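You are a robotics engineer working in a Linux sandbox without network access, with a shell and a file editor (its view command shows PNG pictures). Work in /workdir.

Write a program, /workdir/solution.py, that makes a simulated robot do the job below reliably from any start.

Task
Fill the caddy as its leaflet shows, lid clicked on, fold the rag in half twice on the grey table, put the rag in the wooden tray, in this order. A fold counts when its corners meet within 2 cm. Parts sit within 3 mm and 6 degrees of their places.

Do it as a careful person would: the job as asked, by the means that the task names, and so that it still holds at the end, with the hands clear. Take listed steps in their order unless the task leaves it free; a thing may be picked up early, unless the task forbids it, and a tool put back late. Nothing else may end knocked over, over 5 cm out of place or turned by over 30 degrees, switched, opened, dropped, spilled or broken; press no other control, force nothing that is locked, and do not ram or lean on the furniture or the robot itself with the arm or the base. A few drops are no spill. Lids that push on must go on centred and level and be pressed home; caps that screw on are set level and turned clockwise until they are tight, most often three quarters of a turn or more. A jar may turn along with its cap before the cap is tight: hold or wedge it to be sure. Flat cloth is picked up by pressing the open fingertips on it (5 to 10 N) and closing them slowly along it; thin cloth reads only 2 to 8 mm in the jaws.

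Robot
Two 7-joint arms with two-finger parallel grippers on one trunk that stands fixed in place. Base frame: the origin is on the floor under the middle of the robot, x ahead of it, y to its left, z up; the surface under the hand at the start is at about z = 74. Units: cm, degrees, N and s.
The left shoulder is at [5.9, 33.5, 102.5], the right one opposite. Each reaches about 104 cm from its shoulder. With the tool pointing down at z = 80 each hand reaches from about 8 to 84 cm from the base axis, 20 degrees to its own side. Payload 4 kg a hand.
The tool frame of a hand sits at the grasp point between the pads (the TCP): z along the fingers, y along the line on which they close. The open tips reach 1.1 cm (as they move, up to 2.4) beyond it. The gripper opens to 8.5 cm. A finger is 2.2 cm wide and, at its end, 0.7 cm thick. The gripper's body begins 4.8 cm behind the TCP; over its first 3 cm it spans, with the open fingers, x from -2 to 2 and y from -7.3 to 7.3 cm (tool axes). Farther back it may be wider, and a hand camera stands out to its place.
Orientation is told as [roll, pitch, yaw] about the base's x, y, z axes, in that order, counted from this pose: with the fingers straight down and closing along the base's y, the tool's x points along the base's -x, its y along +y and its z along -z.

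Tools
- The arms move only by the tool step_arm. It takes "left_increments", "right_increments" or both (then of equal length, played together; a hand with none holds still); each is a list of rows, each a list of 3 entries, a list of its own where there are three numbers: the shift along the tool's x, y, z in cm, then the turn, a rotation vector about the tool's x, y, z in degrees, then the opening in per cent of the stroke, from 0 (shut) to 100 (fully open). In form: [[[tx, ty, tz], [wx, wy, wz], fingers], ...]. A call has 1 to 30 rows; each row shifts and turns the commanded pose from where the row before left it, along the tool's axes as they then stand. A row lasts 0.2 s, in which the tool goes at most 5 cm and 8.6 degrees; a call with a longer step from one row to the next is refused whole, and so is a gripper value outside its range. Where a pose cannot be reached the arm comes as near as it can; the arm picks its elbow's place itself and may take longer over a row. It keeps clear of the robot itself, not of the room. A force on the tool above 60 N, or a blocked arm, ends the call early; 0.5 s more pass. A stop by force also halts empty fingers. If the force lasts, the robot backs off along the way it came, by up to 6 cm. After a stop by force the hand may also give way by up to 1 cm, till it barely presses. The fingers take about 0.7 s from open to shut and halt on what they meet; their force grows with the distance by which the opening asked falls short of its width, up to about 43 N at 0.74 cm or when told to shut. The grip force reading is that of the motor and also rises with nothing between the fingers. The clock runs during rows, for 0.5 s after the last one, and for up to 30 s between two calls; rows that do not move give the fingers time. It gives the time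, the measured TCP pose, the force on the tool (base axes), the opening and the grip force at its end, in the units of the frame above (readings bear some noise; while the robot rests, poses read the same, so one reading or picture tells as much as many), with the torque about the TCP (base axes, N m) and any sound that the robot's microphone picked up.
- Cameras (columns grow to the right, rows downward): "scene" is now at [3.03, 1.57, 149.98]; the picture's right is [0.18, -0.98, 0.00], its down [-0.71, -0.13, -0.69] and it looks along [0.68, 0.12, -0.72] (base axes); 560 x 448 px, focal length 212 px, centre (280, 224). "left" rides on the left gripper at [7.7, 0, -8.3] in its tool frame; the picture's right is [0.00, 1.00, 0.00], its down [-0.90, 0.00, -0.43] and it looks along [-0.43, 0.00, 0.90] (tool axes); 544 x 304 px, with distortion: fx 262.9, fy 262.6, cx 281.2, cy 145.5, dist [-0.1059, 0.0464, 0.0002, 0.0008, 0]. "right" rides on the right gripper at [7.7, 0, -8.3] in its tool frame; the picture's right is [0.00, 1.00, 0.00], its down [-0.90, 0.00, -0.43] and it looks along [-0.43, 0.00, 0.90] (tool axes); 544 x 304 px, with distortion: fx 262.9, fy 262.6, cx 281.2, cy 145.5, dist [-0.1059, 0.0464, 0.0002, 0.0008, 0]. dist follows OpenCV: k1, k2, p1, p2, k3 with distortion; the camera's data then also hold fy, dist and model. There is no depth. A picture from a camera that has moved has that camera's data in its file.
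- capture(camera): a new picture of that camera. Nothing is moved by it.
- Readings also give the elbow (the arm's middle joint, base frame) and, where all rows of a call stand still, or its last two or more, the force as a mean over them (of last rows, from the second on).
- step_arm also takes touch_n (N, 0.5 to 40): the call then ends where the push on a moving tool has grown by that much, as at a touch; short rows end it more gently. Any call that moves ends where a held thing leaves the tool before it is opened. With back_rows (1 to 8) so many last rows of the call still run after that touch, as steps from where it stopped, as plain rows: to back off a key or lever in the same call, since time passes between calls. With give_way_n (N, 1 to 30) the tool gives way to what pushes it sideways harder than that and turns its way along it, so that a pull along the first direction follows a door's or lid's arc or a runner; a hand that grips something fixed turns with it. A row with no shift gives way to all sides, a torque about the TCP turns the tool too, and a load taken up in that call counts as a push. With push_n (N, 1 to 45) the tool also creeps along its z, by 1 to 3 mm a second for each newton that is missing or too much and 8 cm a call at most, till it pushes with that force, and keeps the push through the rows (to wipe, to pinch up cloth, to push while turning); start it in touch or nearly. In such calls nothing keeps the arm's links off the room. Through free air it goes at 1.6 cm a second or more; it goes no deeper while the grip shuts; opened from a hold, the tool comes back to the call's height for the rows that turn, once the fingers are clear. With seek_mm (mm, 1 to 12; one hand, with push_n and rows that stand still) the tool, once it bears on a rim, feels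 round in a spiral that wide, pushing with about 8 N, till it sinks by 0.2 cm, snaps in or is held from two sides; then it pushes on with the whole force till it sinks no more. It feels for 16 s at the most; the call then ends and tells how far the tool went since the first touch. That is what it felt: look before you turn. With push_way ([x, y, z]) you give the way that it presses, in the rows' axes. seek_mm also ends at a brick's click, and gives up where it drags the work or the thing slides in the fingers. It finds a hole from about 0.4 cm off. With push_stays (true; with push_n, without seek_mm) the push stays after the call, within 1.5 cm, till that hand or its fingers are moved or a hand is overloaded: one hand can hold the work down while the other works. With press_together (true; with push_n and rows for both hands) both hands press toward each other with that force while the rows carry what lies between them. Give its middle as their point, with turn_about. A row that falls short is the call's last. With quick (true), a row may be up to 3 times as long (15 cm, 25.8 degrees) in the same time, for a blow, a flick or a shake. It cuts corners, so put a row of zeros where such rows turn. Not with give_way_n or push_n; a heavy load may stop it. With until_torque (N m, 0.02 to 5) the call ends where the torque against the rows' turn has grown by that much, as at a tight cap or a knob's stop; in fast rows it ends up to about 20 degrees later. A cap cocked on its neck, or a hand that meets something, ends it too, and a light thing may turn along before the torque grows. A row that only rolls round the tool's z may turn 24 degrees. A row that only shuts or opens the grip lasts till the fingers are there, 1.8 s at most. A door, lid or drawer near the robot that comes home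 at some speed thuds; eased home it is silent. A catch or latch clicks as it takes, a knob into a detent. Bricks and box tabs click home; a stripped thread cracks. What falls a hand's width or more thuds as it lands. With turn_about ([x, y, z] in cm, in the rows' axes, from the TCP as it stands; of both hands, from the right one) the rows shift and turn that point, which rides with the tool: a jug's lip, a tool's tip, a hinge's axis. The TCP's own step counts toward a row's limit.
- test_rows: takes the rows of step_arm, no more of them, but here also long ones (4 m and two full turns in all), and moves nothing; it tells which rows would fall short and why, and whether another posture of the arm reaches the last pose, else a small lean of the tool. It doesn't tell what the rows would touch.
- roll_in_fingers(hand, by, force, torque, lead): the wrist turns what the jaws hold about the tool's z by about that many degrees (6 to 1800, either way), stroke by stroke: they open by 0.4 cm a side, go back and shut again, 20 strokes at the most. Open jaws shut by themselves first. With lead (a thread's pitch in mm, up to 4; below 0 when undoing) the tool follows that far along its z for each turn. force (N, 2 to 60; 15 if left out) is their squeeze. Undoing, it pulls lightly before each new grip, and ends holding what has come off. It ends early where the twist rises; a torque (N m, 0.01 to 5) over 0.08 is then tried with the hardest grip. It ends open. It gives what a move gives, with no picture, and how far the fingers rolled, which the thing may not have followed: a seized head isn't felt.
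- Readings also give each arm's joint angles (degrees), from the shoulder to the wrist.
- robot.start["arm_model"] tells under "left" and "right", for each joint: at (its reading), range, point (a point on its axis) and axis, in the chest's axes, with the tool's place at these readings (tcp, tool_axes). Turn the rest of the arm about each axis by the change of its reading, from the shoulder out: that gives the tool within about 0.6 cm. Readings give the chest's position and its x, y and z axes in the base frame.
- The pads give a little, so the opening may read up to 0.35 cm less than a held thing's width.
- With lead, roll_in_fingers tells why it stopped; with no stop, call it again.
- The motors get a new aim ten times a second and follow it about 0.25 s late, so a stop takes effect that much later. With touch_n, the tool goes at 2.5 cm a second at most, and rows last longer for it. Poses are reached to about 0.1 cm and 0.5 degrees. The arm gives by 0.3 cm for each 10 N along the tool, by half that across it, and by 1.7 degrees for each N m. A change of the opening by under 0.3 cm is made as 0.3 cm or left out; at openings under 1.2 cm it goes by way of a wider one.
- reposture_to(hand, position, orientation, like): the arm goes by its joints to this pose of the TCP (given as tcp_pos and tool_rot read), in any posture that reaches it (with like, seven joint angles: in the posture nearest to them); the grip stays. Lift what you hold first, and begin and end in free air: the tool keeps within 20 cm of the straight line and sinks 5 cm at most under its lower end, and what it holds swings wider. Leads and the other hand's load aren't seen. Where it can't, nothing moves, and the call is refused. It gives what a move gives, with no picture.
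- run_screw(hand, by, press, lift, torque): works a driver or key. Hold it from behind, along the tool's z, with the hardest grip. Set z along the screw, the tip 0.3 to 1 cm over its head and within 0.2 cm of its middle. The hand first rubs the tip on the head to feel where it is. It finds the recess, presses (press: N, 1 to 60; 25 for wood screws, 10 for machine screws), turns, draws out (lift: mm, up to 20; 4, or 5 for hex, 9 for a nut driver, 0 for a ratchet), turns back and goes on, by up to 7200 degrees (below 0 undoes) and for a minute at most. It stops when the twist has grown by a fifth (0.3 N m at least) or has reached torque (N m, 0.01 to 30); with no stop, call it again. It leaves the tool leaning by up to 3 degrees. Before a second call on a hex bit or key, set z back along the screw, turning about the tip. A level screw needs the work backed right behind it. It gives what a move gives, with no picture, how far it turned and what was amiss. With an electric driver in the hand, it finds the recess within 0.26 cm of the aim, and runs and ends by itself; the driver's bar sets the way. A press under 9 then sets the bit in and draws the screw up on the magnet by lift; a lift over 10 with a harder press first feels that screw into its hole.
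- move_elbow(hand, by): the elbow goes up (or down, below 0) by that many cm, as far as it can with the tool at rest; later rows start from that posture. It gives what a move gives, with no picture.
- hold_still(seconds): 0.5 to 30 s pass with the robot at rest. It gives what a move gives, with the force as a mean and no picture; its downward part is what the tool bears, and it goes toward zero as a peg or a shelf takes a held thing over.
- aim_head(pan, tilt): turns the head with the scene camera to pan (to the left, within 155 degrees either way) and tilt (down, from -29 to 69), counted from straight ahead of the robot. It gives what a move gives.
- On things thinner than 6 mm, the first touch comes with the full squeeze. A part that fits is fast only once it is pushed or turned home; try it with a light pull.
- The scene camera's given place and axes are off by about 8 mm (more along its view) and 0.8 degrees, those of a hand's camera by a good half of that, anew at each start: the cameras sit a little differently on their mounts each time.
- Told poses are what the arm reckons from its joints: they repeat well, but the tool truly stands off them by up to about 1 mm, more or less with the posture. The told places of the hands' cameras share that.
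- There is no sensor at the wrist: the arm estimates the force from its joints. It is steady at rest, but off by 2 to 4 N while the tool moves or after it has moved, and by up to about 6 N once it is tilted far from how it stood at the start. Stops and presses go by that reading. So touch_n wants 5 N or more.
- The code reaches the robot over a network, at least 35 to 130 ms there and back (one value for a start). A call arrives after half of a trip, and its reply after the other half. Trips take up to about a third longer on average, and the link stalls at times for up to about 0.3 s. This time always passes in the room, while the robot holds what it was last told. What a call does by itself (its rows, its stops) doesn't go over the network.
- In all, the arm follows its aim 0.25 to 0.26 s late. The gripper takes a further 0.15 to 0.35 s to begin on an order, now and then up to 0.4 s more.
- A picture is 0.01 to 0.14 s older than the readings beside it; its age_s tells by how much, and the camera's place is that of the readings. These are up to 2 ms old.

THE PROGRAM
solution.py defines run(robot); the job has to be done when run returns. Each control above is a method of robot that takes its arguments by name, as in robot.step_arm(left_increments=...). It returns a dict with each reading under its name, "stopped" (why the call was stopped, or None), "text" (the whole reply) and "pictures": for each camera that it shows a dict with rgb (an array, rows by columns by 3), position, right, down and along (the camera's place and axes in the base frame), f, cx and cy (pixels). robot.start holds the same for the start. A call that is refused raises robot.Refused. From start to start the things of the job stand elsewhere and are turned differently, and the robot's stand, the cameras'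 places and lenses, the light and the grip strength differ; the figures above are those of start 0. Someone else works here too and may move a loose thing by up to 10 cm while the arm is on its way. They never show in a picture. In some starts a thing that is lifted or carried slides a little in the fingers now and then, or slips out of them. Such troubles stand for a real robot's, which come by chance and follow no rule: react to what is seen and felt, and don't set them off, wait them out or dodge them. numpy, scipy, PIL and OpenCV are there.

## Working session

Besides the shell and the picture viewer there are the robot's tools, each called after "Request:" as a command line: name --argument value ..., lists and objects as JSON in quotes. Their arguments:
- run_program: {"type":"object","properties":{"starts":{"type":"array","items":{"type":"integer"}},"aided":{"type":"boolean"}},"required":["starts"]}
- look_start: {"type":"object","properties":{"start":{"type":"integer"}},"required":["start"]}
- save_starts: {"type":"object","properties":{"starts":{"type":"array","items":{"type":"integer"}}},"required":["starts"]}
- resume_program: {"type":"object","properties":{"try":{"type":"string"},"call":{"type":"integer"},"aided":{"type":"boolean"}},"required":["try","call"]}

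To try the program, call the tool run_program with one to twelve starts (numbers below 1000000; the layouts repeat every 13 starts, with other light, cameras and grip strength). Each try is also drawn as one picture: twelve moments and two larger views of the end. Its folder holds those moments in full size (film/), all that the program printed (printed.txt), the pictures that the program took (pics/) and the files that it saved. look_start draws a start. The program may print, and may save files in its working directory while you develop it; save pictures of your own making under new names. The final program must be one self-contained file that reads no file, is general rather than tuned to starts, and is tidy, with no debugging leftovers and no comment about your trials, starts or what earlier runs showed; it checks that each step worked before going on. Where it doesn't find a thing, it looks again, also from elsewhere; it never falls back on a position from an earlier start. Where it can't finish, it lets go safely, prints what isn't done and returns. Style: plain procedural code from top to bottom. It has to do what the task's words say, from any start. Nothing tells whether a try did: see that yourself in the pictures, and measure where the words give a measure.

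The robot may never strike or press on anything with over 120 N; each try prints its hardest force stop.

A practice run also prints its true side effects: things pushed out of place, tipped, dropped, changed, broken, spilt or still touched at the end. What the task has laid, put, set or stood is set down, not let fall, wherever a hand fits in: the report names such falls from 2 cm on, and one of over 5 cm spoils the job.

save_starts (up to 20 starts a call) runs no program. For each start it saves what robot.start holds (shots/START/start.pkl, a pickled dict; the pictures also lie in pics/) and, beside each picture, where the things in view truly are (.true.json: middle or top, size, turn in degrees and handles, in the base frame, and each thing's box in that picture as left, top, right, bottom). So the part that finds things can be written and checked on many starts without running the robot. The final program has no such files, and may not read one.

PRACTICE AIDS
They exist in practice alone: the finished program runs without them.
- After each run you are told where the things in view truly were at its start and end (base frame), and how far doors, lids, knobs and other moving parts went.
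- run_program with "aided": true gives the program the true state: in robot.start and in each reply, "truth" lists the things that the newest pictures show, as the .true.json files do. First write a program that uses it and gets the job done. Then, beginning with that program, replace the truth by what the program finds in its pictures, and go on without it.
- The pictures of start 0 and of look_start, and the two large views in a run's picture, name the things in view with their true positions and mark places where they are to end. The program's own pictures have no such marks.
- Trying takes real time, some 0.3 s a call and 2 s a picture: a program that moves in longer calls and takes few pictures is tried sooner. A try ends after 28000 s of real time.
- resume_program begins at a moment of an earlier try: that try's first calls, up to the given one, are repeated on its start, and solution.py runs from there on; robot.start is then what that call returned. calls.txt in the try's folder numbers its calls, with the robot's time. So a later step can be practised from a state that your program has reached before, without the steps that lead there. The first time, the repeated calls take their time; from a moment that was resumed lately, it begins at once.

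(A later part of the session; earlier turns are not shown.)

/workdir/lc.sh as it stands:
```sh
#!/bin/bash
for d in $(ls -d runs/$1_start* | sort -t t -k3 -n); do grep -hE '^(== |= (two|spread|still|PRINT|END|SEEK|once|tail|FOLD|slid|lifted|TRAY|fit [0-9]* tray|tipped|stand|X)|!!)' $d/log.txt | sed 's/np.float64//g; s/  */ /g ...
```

Request:
run_program --starts '[84,85,81,78,79,82,87,88]' --aided true

```text
start 84: the program ran to its end; ended at 208 s after 93 calls; force stops 0; side effects: none; picture: runs/041_start84/film.png
truly, at the start (base frame, cm): paste caddy middle [34.9, -36.4, 75.4], turned -76.0 degrees; paste jar middle [56.5, -43.9, 77.0], turned 159.0 degrees; sponge damper middle [48.9, -49.3, 75.7], turned 84.0 degrees; round brush middle [51.8, -30.7, 75.9], turned -109.0 degrees; jar lid middle [70.3, -31.9, 74.7], turned -17.0 degrees; rag middle [46.5, -6.0, 74.1], its own corners [[30.4, 12.3, 74.1], [31.6, -23.9, 74.1], [61.6, -23.8, 74.1], [60.4, 12.5, 74.3]], 100% lying open; grey table top [55.3, -4.0, 74.0], turned -90.0 degrees; wooden tray top [44.3, 31.5, 74.5], turned -90.0 degrees; brush rest middle [52.1, -29.2, 74.9], turned -109.0 degrees; leaflet middle [72.6, 1.4, 87.3], turned -87.0 degrees; wooden tray middle [44.3, 31.5, 75.5], turned -90.0 degrees
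truly, at the end (base frame, cm): paste caddy middle [34.9, -36.4, 75.4], turned -76.0 degrees; paste jar middle [56.5, -43.9, 77.0], turned 159.0 degrees; sponge damper middle [48.9, -49.3, 75.7], turned 84.0 degrees; round brush middle [51.8, -30.7, 75.9], turned -109.0 degrees; jar lid middle [70.3, -31.9, 74.7], turned -17.0 degrees; rag middle [44.2, 32.0, 75.0], its own corners [[35.1, 24.5, 74.7], [36.3, 25.1, 74.6], [35.2, 26.4, 74.7], [35.8, 25.5, 74.7]], 27% lying open; grey table top [55.3, -4.0, 74.0], turned -90.0 degrees; wooden tray top [44.3, 31.5, 74.5], turned -90.0 degrees; wooden tray middle [44.3, 31.5, 75.5], turned -90.0 degrees; brush rest middle [52.1, -29.2, 74.9], turned -109.0 degrees
truly, parts that move: light switch rocker turns from -7 (shut) to 7 (open) degrees: 7 at the start, 7 to 7 on the way, 7 at the end

start 85: the program ran to its end; ended at 206 s after 93 calls; force stops 0; side effects: none; picture: runs/041_start85/film.png
truly, at the start (base frame, cm): paste caddy middle [42.3, -37.1, 75.4], turned -98.0 degrees; paste jar middle [69.2, -37.2, 77.0], turned -102.0 degrees; sponge damper middle [78.5, -35.5, 75.7], turned 82.0 degrees; round brush middle [60.6, -34.1, 75.9], turned -71.0 degrees; jar lid middle [68.1, -47.2, 74.7], turned -97.0 degrees; rag middle [50.2, -5.3, 74.1], its own corners [[36.8, 15.0, 74.1], [33.0, -21.0, 74.1], [62.8, -24.9, 74.1], [66.5, 11.0, 74.3]], 100% lying open; grey table top [60.3, -4.0, 74.0], turned -90.0 degrees; wooden tray top [49.3, 31.5, 74.5], turned -90.0 degrees; brush rest middle [59.9, -32.8, 74.9], turned -71.0 degrees; wooden tray middle [49.3, 31.5, 75.5], turned -90.0 degrees; leaflet middle [77.3, -3.6, 87.3], turned -91.0 degrees
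truly, at the end (base frame, cm): paste caddy middle [42.3, -37.1, 75.4], turned -98.0 degrees; paste jar middle [69.2, -37.2, 77.0], turned -102.0 degrees; sponge damper middle [78.5, -35.5, 75.7], turned 82.0 degrees; round brush middle [60.6, -34.1, 75.9], turned -71.0 degrees; jar lid middle [68.1, -47.2, 74.7], turned -97.0 degrees; rag middle [49.1, 32.1, 75.0], its own corners [[40.3, 24.8, 75.0], [41.3, 24.9, 74.6], [40.6, 25.1, 74.6], [40.8, 25.3, 74.8]], 25% lying open; grey table top [60.3, -4.0, 74.0], turned -90.0 degrees; wooden tray top [49.3, 31.5, 74.5], turned -90.0 degrees; wooden tray middle [49.3, 31.5, 75.5], turned -90.0 degrees; brush rest middle [59.9, -32.8, 74.9], turned -71.0 degrees
truly, parts that move: light switch rocker turns from -7 (shut) to 7 (open) degrees: 7 at the start, 7 to 7 on the way, 7 at the end

start 81: the program ran to its end; ended at 208 s after 93 calls; force stops 0; side effects: none; picture: runs/041_start81/film.png
truly, at the start (base frame, cm): paste caddy middle [45.9, -30.1, 75.4], turned -63.0 degrees; paste jar middle [67.7, -31.6, 77.0], turned 69.0 degrees; sponge damper middle [80.6, -36.9, 75.7], turned -163.0 degrees; round brush middle [60.0, -30.7, 75.9], turned -80.0 degrees; jar lid middle [69.1, -44.3, 74.7], turned 120.0 degrees; rag middle [56.0, 3.4, 74.1], its own corners [[40.9, 22.5, 74.1], [40.2, -13.7, 74.1], [70.2, -15.1, 74.1], [70.9, 21.1, 74.3]], 100% lying open; grey table top [65.3, 1.0, 74.0], turned -90.0 degrees; wooden tray top [54.3, 36.5, 74.5], turned -90.0 degrees; brush rest middle [59.6, -29.3, 74.9], turned -80.0 degrees; wooden tray middle [54.3, 36.5, 75.5], turned -90.0 degrees; leaflet middle [83.9, 7.4, 87.3], turned -91.0 degrees
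truly, at the end (base frame, cm): paste caddy middle [45.9, -30.1, 75.4], turned -63.0 degrees; paste jar middle [67.7, -31.6, 77.0], turned 69.0 degrees; sponge damper middle [80.6, -36.9, 75.7], turned -163.0 degrees; round brush middle [60.0, -30.7, 75.9], turned -80.0 degrees; jar lid middle [69.1, -44.3, 74.7], turned 120.0 degrees; rag middle [54.7, 36.1, 75.2], its own corners [[45.3, 29.2, 74.9], [46.6, 29.4, 74.6], [46.0, 29.7, 74.6], [46.0, 29.8, 74.8]], 24% lying open; grey table top [65.3, 1.0, 74.0], turned -90.0 degrees; wooden tray top [54.3, 36.5, 74.5], turned -90.0 degrees; brush rest middle [59.6, -29.3, 74.9], turned -80.0 degrees; wooden tray middle [54.3, 36.5, 75.5], turned -90.0 degrees
truly, parts that move: light switch rocker turns from -7 (shut) to 7 (open) degrees: 7 at the start, 7 to 7 on the way, 7 at the end

start 78: the program ran to its end; ended at 210 s after 94 calls; force stops 0; side effects: none; picture: runs/041_start78/film.png
truly, at the start (base frame, cm): paste caddy middle [49.2, -24.7, 75.4], turned -88.0 degrees; paste jar middle [71.3, -11.2, 77.0], turned 64.0 degrees; sponge damper middle [70.8, -19.3, 75.7], turned -79.0 degrees; round brush middle [60.2, -26.9, 75.9], turned -76.0 degrees; jar lid middle [80.4, -25.3, 74.7], turned -108.0 degrees; rag middle [59.5, 10.2, 74.1], its own corners [[44.0, 29.0, 74.1], [44.1, -7.2, 74.1], [74.1, -8.0, 74.1], [74.0, 28.2, 74.3]], 100% lying open; grey table top [70.3, 11.0, 74.0], turned -90.0 degrees; wooden tray top [59.3, 46.5, 74.5], turned -90.0 degrees; brush rest middle [59.7, -25.4, 74.9], turned -76.0 degrees; wooden tray middle [59.3, 46.5, 75.5], turned -90.0 degrees; leaflet middle [88.9, 11.3, 87.3], turned -91.0 degrees
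truly, at the end (base frame, cm): paste caddy middle [49.2, -24.7, 75.4], turned -88.0 degrees; paste jar middle [71.3, -11.2, 77.0], turned 64.0 degrees; sponge damper middle [70.8, -19.3, 75.7], turned -79.0 degrees; round brush middle [60.2, -26.9, 75.9], turned -76.0 degrees; jar lid middle [80.4, -25.3, 74.7], turned -108.0 degrees; rag middle [59.6, 46.2, 75.1], its own corners [[50.3, 39.3, 74.9], [51.0, 39.7, 74.6], [50.4, 40.1, 74.7], [50.8, 40.0, 74.8]], 24% lying open; grey table top [70.3, 11.0, 74.0], turned -90.0 degrees; wooden tray top [59.3, 46.5, 74.5], turned -90.0 degrees; brush rest middle [59.7, -25.4, 74.9], turned -76.0 degrees
truly, parts that move: light switch rocker turns from -7 (shut) to 7 (open) degrees: 7 at the start, 7 to 7 on the way, 7 at the end

start 79: the program ran to its end; ended at 209 s after 93 calls; force stops 0; side effects: none; picture: runs/041_start79/film.png
truly, at the start (base frame, cm): paste caddy middle [46.6, -33.9, 75.4], turned 108.0 degrees; paste jar middle [66.6, -29.0, 77.0], turned 3.0 degrees; sponge damper middle [69.1, -39.9, 75.7], turned -18.0 degrees; round brush middle [59.5, -38.5, 75.9], turned -86.0 degrees; jar lid middle [70.6, -48.4, 74.7], turned 173.0 degrees; rag middle [56.9, -2.7, 74.1], its own corners [[40.3, 15.1, 74.1], [42.6, -21.0, 74.1], [72.6, -19.9, 74.1], [70.3, 16.2, 74.3]], 100% lying open; grey table top [65.3, -4.0, 74.0], turned -90.0 degrees; wooden tray top [54.3, 31.5, 74.5], turned -90.0 degrees; brush rest middle [59.2, -37.1, 74.9], turned -86.0 degrees
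truly, at the end (base frame, cm): paste caddy middle [46.6, -33.9, 75.4], turned 108.0 degrees; paste jar middle [66.6, -29.0, 77.0], turned 3.0 degrees; sponge damper middle [69.1, -39.9, 75.7], turned -18.0 degrees; round brush middle [59.5, -38.5, 75.9], turned -86.0 degrees; jar lid middle [70.6, -48.4, 74.7], turned 173.0 degrees; rag middle [54.2, 31.7, 75.0], its own corners [[45.3, 24.9, 75.0], [45.4, 25.4, 74.6], [44.9, 25.6, 74.7], [45.7, 25.4, 74.8]], 26% lying open; grey table top [65.3, -4.0, 74.0], turned -90.0 degrees; wooden tray top [54.3, 31.5, 74.5], turned -90.0 degrees; brush rest middle [59.2, -37.1, 74.9], turned -86.0 degrees; wooden tray middle [54.3, 31.5, 75.5], turned -90.0 degrees
truly, parts that move: light switch rocker turns from -7 (shut) to 7 (open) degrees: 7 at the start, 7 to 7 on the way, 7 at the end

start 82: the program ran to its end; ended at 210 s after 93 calls; force stops 0; side effects: none; picture: runs/041_start82/film.png
truly, at the start (base frame, cm): paste caddy middle [37.7, -38.2, 75.4], turned 91.0 degrees; paste jar middle [52.9, -26.2, 77.0], turned 166.0 degrees; sponge damper middle [58.3, -37.6, 75.7], turned -145.0 degrees; round brush middle [50.0, -41.5, 75.9], turned -89.0 degrees; jar lid middle [68.3, -46.8, 74.7], turned -25.0 degrees; rag middle [51.4, -1.0, 74.1], its own corners [[34.8, 16.9, 74.1], [37.0, -19.3, 74.1], [67.1, -18.3, 74.1], [64.8, 17.8, 74.3]], 100% lying open; grey table top [60.3, -4.0, 74.0], turned -90.0 degrees; wooden tray top [49.3, 31.5, 74.5], turned -90.0 degrees; brush rest middle [49.8, -40.0, 74.9], turned -89.0 degrees; wooden tray middle [49.3, 31.5, 75.5], turned -90.0 degrees
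truly, at the end (base frame, cm): paste caddy middle [37.7, -38.2, 75.4], turned 91.0 degrees; paste jar middle [52.9, -26.2, 77.0], turned 166.0 degrees; sponge damper middle [58.3, -37.6, 75.7], turned -145.0 degrees; round brush middle [50.0, -41.5, 75.9], turned -89.0 degrees; jar lid middle [68.3, -46.8, 74.7], turned -25.0 degrees; rag middle [49.4, 31.8, 75.0], its own corners [[40.4, 24.7, 75.0], [40.5, 25.7, 74.6], [39.9, 25.5, 74.8], [40.9, 25.6, 74.9]], 26% lying open; grey table top [60.3, -4.0, 74.0], turned -90.0 degrees; wooden tray top [49.3, 31.5, 74.5], turned -90.0 degrees; brush rest middle [49.8, -40.0, 74.9], turned -89.0 degrees; wooden tray middle [49.3, 31.5, 75.5], turned -90.0 degrees
truly, parts that move: light switch rocker turns from -7 (shut) to 7 (open) degrees: 7 at the start, 7 to 7 on the way, 7 at the end

start 87: the program ran to its end; ended at 205 s after 94 calls; force stops 0; side effects: none; picture: runs/041_start87/film.png
truly, at the start (base frame, cm): paste caddy middle [47.0, -28.0, 75.4], turned -72.0 degrees; paste jar middle [75.1, -22.7, 77.0], turned -108.0 degrees; sponge damper middle [66.7, -17.1, 75.7], turned -170.0 degrees; round brush middle [63.6, -31.2, 75.9], turned -125.0 degrees; jar lid middle [80.5, -33.9, 74.7], turned -42.0 degrees; rag middle [55.8, 8.2, 74.1], its own corners [[39.7, 26.5, 74.1], [40.9, -9.7, 74.1], [71.0, -9.5, 74.1], [69.8, 26.6, 74.3]], 100% lying open; grey table top [65.3, 6.0, 74.0], turned -90.0 degrees; wooden tray top [54.3, 41.5, 74.5], turned -90.0 degrees; brush rest middle [64.3, -29.9, 74.9], turned -125.0 degrees
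truly, at the end (base frame, cm): paste caddy middle [47.0, -28.0, 75.4], turned -72.0 degrees; paste jar middle [75.1, -22.7, 77.0], turned -108.0 degrees; sponge damper middle [66.7, -17.1, 75.7], turned -170.0 degrees; round brush middle [63.6, -31.2, 75.9], turned -125.0 degrees; jar lid middle [80.5, -33.9, 74.7], turned -42.0 degrees; rag middle [53.7, 41.4, 75.1], its own corners [[44.6, 33.9, 74.7], [46.4, 34.2, 74.6], [45.4, 34.6, 74.6], [45.5, 34.2, 74.7]], 25% lying open; grey table top [65.3, 6.0, 74.0], turned -90.0 degrees; wooden tray top [54.3, 41.5, 74.5], turned -90.0 degrees; brush rest middle [64.3, -29.9, 74.9], turned -125.0 degrees; wooden tray middle [54.3, 41.5, 75.5], turned -90.0 degrees
truly, parts that move: light switch rocker turns from -7 (shut) to 7 (open) degrees: 7 at the start, 7 to 7 on the way, 7 at the end

start 88: the program ran to its end; ended at 223 s after 100 calls; force stops 0; side effects: none; picture: runs/041_start88/film.png
truly, at the start (base frame, cm): paste caddy middle [40.3, -34.6, 75.4], turned -56.0 degrees; paste jar middle [64.2, -27.8, 77.0], turned -100.0 degrees; sponge damper middle [69.5, -37.4, 75.7], turned -107.0 degrees; round brush middle [54.0, -28.5, 75.9], turned -90.0 degrees; jar lid middle [59.9, -37.3, 74.7], turned -167.0 degrees; rag middle [48.5, 6.7, 74.1], its own corners [[32.5, 25.1, 74.1], [33.6, -11.1, 74.1], [63.6, -11.1, 74.1], [62.5, 25.1, 74.3]], 100% lying open; grey table top [60.3, 6.0, 74.0], turned -90.0 degrees; wooden tray top [49.3, 41.5, 74.5], turned -90.0 degrees; brush rest middle [53.8, -27.0, 74.9], turned -90.0 degrees; leaflet middle [77.8, 0.9, 87.3], turned -91.0 degrees
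truly, at the end (base frame, cm): paste caddy middle [40.3, -34.6, 75.4], turned -56.0 degrees; paste jar middle [64.2, -27.8, 77.0], turned -100.0 degrees; sponge damper middle [69.5, -37.4, 75.7], turned -107.0 degrees; round brush middle [54.0, -28.5, 75.9], turned -90.0 degrees; jar lid middle [59.9, -37.3, 74.7], turned -167.0 degrees; rag middle [49.1, 41.8, 75.0], its own corners [[39.9, 34.3, 74.6], [41.5, 34.8, 74.6], [40.7, 35.2, 74.6], [41.0, 34.8, 74.8]], 25% lying open; grey table top [60.3, 6.0, 74.0], turned -90.0 degrees; wooden tray top [49.3, 41.5, 74.5], turned -90.0 degrees; brush rest middle [53.8, -27.0, 74.9], turned -90.0 degrees; wooden tray middle [49.3, 41.5, 75.5], turned -90.0 degrees
```

```bash
cd /workdir && ./lc.sh 041 240
```

```text
== start 78
= two [0.4 0.2 0.07 0.07 0. 0.07 0.07 0.13] [(40.31238281835766), (40.26911235665491)]
= spread 1.0 err [0.3 -0.3 0.2 0.2 -0.2 0.2 0. -0.4] edge -0.01
= fit 9 tray search 0.73 
= still there 0.7175572519083969
= once w 0.23 2.44 seen [-0.7 0.2] true [0.1 0.4] 03 [-0.6 -0.6] 12 [-0.6 -0.6]
= X low [-5.3 3.8 -9.5] [-7.2 4.1 -9.9]
= X elbow [37.48, -26.5, 129.61] [35.88, 23.52, 130.5]
= tail w 0.23 0.23 seen [4.6 0.9] true [4.4 1.5] 03 [-0.5 -0.3] 12 [0.6 -0.4]
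= FOLD w 2.44 2.39 seen [-0.3 0.3] true [-0.2 0.3] 03 [-0.6 -0.5] 12 [0.7 -0.3] top [-0.1 -0.2] MAX 0.9 h 76.8 [-4.29 18.45 15.29 0.94]
= slid w 7.69 2.39 seen [-0.1 0.2] true [0.5 0. ] 03 [-0.8 -0.5] 12 [0.6 -0.4] top [-0.3 -0.2] MAX 1.1 h 76.8
= fit 15 tray 0.64 err [0.19 0.27 0. ] -179.9
= lifted w 0.44 0.4 true [6.6 9.5] 03 [-0.7 -0.4] 12 [0.8 -0.2] top [-0.3 -0.2] MAX 1.4 h 95.3
= fit 16 tray 0.51 err [0.48 0.99 0. ] 179.9
= TRAY w 8.53 2.44 true [-8.9 -6. ] 03 [-0.5 -0.7] 12 [0.6 -0.4] top [-0.1 -0.3] MAX 0.9 h 78.0 [-5.42 17.46 15.26 0.89] [-9. -7.99] [8.99 8.39]
== start 79
= two [0. 0.27 0.13 0.2 0.2 0.33 0. 0.6 ] [(35.410078104815625), (35.399003622517085)]
= spread 1.0 err [0.3 -0.1 0.3 0.3 -0. 0.2 -0. -0.1] edge 0.10
= fit 9 tray search 0.74 err [0.17 -0.81 0. ] -179.9
= still there 0.6590909090909091
= once w 0.29 2.44 seen [-0.3 0.6] true [0.2 0.6] 03 [-0.5 -0.3] 12 [-0.7 -0.7]
= X low [-4.4 2.4 -9.7] [-7.7 2.7 -10. ]
= X elbow [34.58, -30.8, 133.31] [33.1, 23.7, 133.3]
= tail w 0.29 0.23 seen [4.7 -0.2] true [4.5 0.2] 03 [-0.6 -0.2] 12 [0.5 -0.4]
= FOLD w 2.37 2.41 seen [-0. 0.3] true [-0.1 0.3] 03 [-0.6 -0.4] 12 [0.5 -0.5] top [0.1 -0.2] MAX 0.7 h 76.7 [-5.71 18.39 15.34 0.93]
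= slid w 7.72 2.41 seen [-0.1 0.2] true [0.2 0.1] 03 [-0.7 -0.3] 12 [0.6 -0.4] top [-0. -0.3] MAX 0.8 h 76.7
= fit 15 tray 0.75 err [0.3 -0.08 0. ] 179.9
= lifted w 0.4 0.52 true [6.4 9.6] 03 [-0.4 -0.2] 12 [0.7 -0.2] top [-0. -0.2] MAX 0.9 h 95.4
= fit 16 tray 0.99 err [0.59 -0.01 0. ] -179.9
= TRAY w 8.48 2.37 true [-9.3 -6.5] 03 [-0.4 -0.5] 12 [0.5 -0.2] top [0.4 -0.3] MAX 0.9 h 77.6 [-5.49 17.5 15.31 0.88] [-8.61 -8.21] [9. 7.81]
== start 81
= two [0. -0.13 -0.07 -0.07 0. 0. -0.07 -0.13] [(35.276018727128324), (35.29310214410446)]
= spread 1.0 err [0.2 -0.4 0.1 0.2 -0.3 0. -0.1 -0.4] edge -0.02
= fit 9 tray search 0.73 err [-0.02 0.19 0. ] 180.0
= still there 0.7404580152671756
= once w 0.19 2.45 seen [-0.7 0.1] true [-0.1 0.8] 03 [-0.4 -0.8] 12 [-0.7 -0.4]
= X low [-5.2 3.8 -9.2] [-7.2 3.5 -9.6]
= X elbow [35.39, -28.4, 132.27] [32.79, 25.6, 134.11]
= tail w 0.19 0.24 seen [4.9 -0.2] true [4.9 0.2] 03 [-0.4 -0.4] 12 [0.7 -0.3]
= FOLD w 2.4 2.4 seen [-0.6 0.5] true [-0.2 0.6] 03 [-0.6 -0.5] 12 [0.7 -0.3] top [-0.5 0.2] MAX 1.2 h 76.8 [-4.03 18.61 15.35 0.93]
= slid w 7.73 2.4 seen [0.2 -0. ] true [0.6 -0. ] 03 [-0.6 -0.5] 12 [0.7 -0.3] top [-0.6 0.3] MAX 1.2 h 76.8
= fit 15 tray 0.85 err [0.06 0.4 0. ] 179.9
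= lifted w 0.41 0.41 true [6.7 9.6] 03 [-0.5 -0.5] 12 [0.8 -0.2] top [-0.7 0. ] MAX 1.4 h 96.2
= fit 16 tray 0.84 err [0.68 -0.05 0. ] 179.8
= TRAY w 8.52 2.4 true [-8.8 -7.3] 03 [-0.7 -0.6] 12 [0.6 -0.3] top [-0.6 -0.1] MAX 1.3 h 78.4 [-4.53 17.26 15.14 0.88] [-9.39 -7.39] [8.78 8.38]
== start 82
= two [0.13 0.33 0. 0.27 0. 0.2 -0.13 0.53] [(30.260387225755494), (30.324206137263907)]
= spread 1.0 err [0.3 -0.2 0.3 0.2 -0.3 0.3 -0. -0.1] edge -0.01
= fit 9 tray search 0.74 err [0.07 -0.75 0. ] 180.0
= still there 0.6515151515151515
= once w 0.25 2.39 seen [-0.3 0.3] true [0.3 0.6] 03 [-0.5 -0.7] 12 [-0.9 -0.4]
= X low [-4.3 3.9 -9.7] [-6.6 3.2 -10.1]
= X elbow [33.01, -33.9, 134.69] [29.7, 25.49, 136.4]
= tail w 0.25 0.25 seen [5.4 0.9] true [5.2 1.3] 03 [-0.5 -0.3] 12 [0.6 0.1]
= FOLD w 2.39 2.36 seen [-0.2 0.3] true [-0. 0.3] 03 [-0.6 -0.5] 12 [0.6 0.1] top [0.3 -0.2] MAX 0.9 h 76.9 [-5.71 18.33 15.38 0.94]
= slid w 7.72 2.36 seen [-0.1 -0.2] true [0.4 -0.1] 03 [-0.7 -0.4] 12 [0.6 0.1] top [0.2 -0.1] MAX 0.9 h 77.0
= fit 15 tray 0.90 err [0.22 -0.04 0. ] -179.9
= lifted w 0.4 0.4 true [6.5 9.7] 03 [-0.6 -0.5] 12 [0.7 0.2] top [0.2 -0.1] MAX 1.2 h 95.2
= fit 16 tray 0.99 err [-0.02 0.6 0. ] -180.0
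= TRAY w 8.53 2.36 true [-8.7 -5.8] 03 [-0.5 -0.9] 12 [0.6 0.2] top [0.5 -0.4] MAX 1.1 h 77.2 [-4.64 17.39 15.08 0.91] [-8.8 -8.2] [8.8 7.8]
== start 84
= two [0.07 -0.13 0.33 -0.13 0.2 0. 0.2 0.4 ] [(25.54403577461826), (25.32316519693755)]
= spread 0.9774436090225563 err [0.4 -0.1 0.4 0.4 -0. 0.4 0. -0. ] edge 0.13
= fit 9 tray search 0.74 err [0.22 -0.68 0. ] -179.7
= still there 0.6240601503759399
= once w 0.23 2.39 seen [0.1 0.4] true [0.5 0.3] 03 [-0.6 -0.4] 12 [-0.9 -0.4]
= X low [-4.9 1.3 -9.2] [-6.7 2.8 -10.4]
= X elbow [31.81, -36.9, 135.53] [26.91, 27.09, 138.51]
= tail w 0.23 0.23 seen [4.7 -0.4] true [4.8 0.3] 03 [-1.4 -0. ] 12 [1.4 -1.5]
= FOLD w 2.43 2.36 seen [-0.3 0.9] true [0. 0.7] 03 [-1.1 -0.2] 12 [1.4 -1.5] top [-0.3 -0.2] MAX 2.0 h 76.8 [-4.21 18.81 15.1 0.93]
= slid w 7.71 2.36 seen [0.1 -0.5] true [0.5 -0.2] 03 [-1.1 -0.2] 12 [1.3 -1.5] top [-0.3 -0.2] MAX 2.0 h 76.5
= fit 15 tray 0.97 err [0.37 -0.41 0. ] -179.8
= lifted w 1.18 0.49 true [6.5 9.6] 03 [-1.1 -0.2] 12 [1.5 -0.8] top [-0.6 -0.3] MAX 2.0 h 95.8
= fit 16 tray 0.51 err [0.68 -0.42 0. ] 179.4
= TRAY w 8.51 2.36 true [-9.1 -6.9] 03 [-0.7 -1. ] 12 [1.1 -1.3] top [-0.3 -0.8] MAX 1.9 h 77.0 [-0.33 17.51 15.4 0.95] [-8.19 -7.93] [9.35 7.47]
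== start 85
= two [0. 0.8 -0.13 0.6 -0.07 0.53 0. 0.67] [(30.150087555851627), (30.30310698252479)]
= spread 1.0 err [0. 0.1 0.1 0.4 -0.3 0.2 -0. 0. ] edge -0.07
= fit 9 tray search 0.74 err [-0. -1.4 0. ] 179.8
= still there 0.6793893129770993
= once w 0.23 2.42 seen [-0.5 0.7] true [0.4 0.5] 03 [-0.5 -0.4] 12 [-0.9 -0.5]
= X low [-5. 2.6 -9.8] [-7.3 2.5 -10.2]
= X elbow [32.79, -32.79, 134.92] [29.58, 25.21, 136.39]
= tail w 0.23 0.23 seen [4.5 0.2] true [4.4 0.4] 03 [-0.7 -0.3] 12 [0.7 -0.3]
= FOLD w 2.46 2.42 seen [-0.7 0.7] true [-0.2 0.1] 03 [-0.8 -0.3] 12 [0.7 -0.3] top [-0.5 0.3] MAX 1.3 h 77.1 [-6.43 18.51 15.37 0.93]
= slid w 7.72 2.42 seen [0. -0.3] true [0.6 -0.6] 03 [-0.8 -0.3] 12 [0.7 -0.2] top [-0.6 0.3] MAX 1.3 h 77.1
= fit 15 tray 0.92 err [0.22 -0.54 0. ] 179.7
= lifted w 0.43 0.39 true [6.8 9.2] 03 [-0.8 -0.4] 12 [0.8 -0.1] top [-0.6 0. ] MAX 1.5 h 95.8
= fit 16 tray 0.51 err [-0.15 -0.24 0. ] 179.8
= TRAY w 8.5 2.38 true [-8.2 -7. ] 03 [-0.5 -0.5] 12 [0.7 -0.2] top [-0.4 0. ] MAX 1.1 h 78.0 [0.21 17.6 14.6 0.94] [-8.41 -7.83] [9.22 6.78]
== start 87
= two [0. 0.2 0. 0.2 0. 0.13 -0.07 0.33] [(35.07688416873755), (35.10999481480799)]
= spread 1.0 err [0.3 -0.2 0.1 0.3 -0.4 0.2 -0.3 -0.4] edge -0.21
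= fit 9 tray search 0.73 err [-0.17 -0.51 0. ] 179.8
= still there 0.6946564885496184
= once w 0.27 2.45 seen [-0.7 0.1] true [0.2 0.3] 03 [-0.6 -0.3] 12 [-0.9 -0.4]
= X low [-5.1 3. -9.5] [-7.1 3.5 -10.2]
= X elbow [35.19, -28.91, 132.5] [32.2, 24.9, 134.4]
= tail w 0.27 0.31 seen [4. 0.2] true [4. 0.8] 03 [-0.6 -0.1] 12 [0.8 -0.5]
= FOLD w 2.35 2.41 seen [-0.6 0.5] true [-0.2 0.6] 03 [-0.9 -0.1] 12 [0.8 -0.5] top [-0.5 -0.3] MAX 1.4 h 76.7 [-6.46 18.39 15.11 0.93]
= slid w 7.68 2.41 seen [0.1 0.2] true [0.7 0.1] 03 [-0.9 -0.1] 12 [0.7 -0.5] top [-0.5 -0.3] MAX 1.3 h 76.7
= fit 15 tray 0.89 err [-0.02 0.29 0. ] -179.8
= lifted w 0.61 0.44 true [6.9 9.3] 03 [-0.9 -0.2] 12 [1. -0.3] top [-0.7 -0.3] MAX 1.8 h 95.7
= fit 16 tray 0.99 err [-0.22 0.25 0. ] -180.0
= TRAY w 8.47 2.35 true [-8.4 -7.3] 03 [-0.9 -0.3] 12 [1. -0.4] top [-0.8 -0.4] MAX 1.8 h 77.8 [-0.02 17. 14.8 0.92] [-7.8 -7.4] [9.2 7.4]
== start 88
= two [0. 0. 0.13 -0.13 -0.07 0.07 -0.33 0.33] [(30.25168817480642), (30.305284822206424)]
= spread 1.0 err [0.2 -0.2 0.2 0.2 -0.2 0.3 -0.1 -0.2] edge -0.02
= fit 9 tray search 0.73 err [-0.03 -0.26 0. ] -180.0
= still there 0.7045454545454546
= once w 0.23 2.39 seen [-0.3 0.1] true [0.2 0.3] 03 [-0.6 -0.4] 12 [-1. -0.5]
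= X low [-5. 3.3 -9.6] [-7.3 3.3 -10. ]
= X elbow [33.6, -31.3, 134.2] [28.78, 26.41, 137.2]
= tail w 0.23 0.21 seen [4.7 0.8] true [4.5 1.4] 03 [-0.6 -0.2] 12 [0.7 -0.4]
= FOLD w 2.37 2.44 seen [-0.2 0.5] true [-0.3 0.4] 03 [-0.9 -0. ] 12 [0.7 -0.4] top [-0.3 -0.2] MAX 1.5 h 76.7 [-5.39 18.19 15.25 0.94]
= slid w 7.75 2.44 seen [1.3 0.2] true [1.6 0.1] 03 [-1.2 -0.2] 12 [0.7 -0.4] top [-0.6 -0.2] MAX 1.6 h 76.8
= slid w 7.75 2.44 seen [0.5 0.1] true [0.8 0. ] 03 [-1.2 -0.1] 12 [0.7 -0.4] top [-0.6 -0.2] MAX 1.6 h 76.8
= fit 16 tray 0.97 err [0.06 0.17 0. ] 180.0
= lifted w 1.17 0.47 true [7. 9.2] 03 [-1.1 -0.2] 12 [1. -0.3] top [-0.8 -0.3] MAX 2.0 h 95.7
= fit 17 tray 0.99 err [-0.04 0.65 0. ] 180.0
= TRAY w 8.53 2.44 true [-8.3 -6.4] 03 [-1.1 -0.5] 12 [0.8 -0.4] top [-0.6 -0.5] MAX 1.7 h 77.2 [0.04 17. 15. 0.94] [-8.2 -7.8] [8.81 7.2 ]
```

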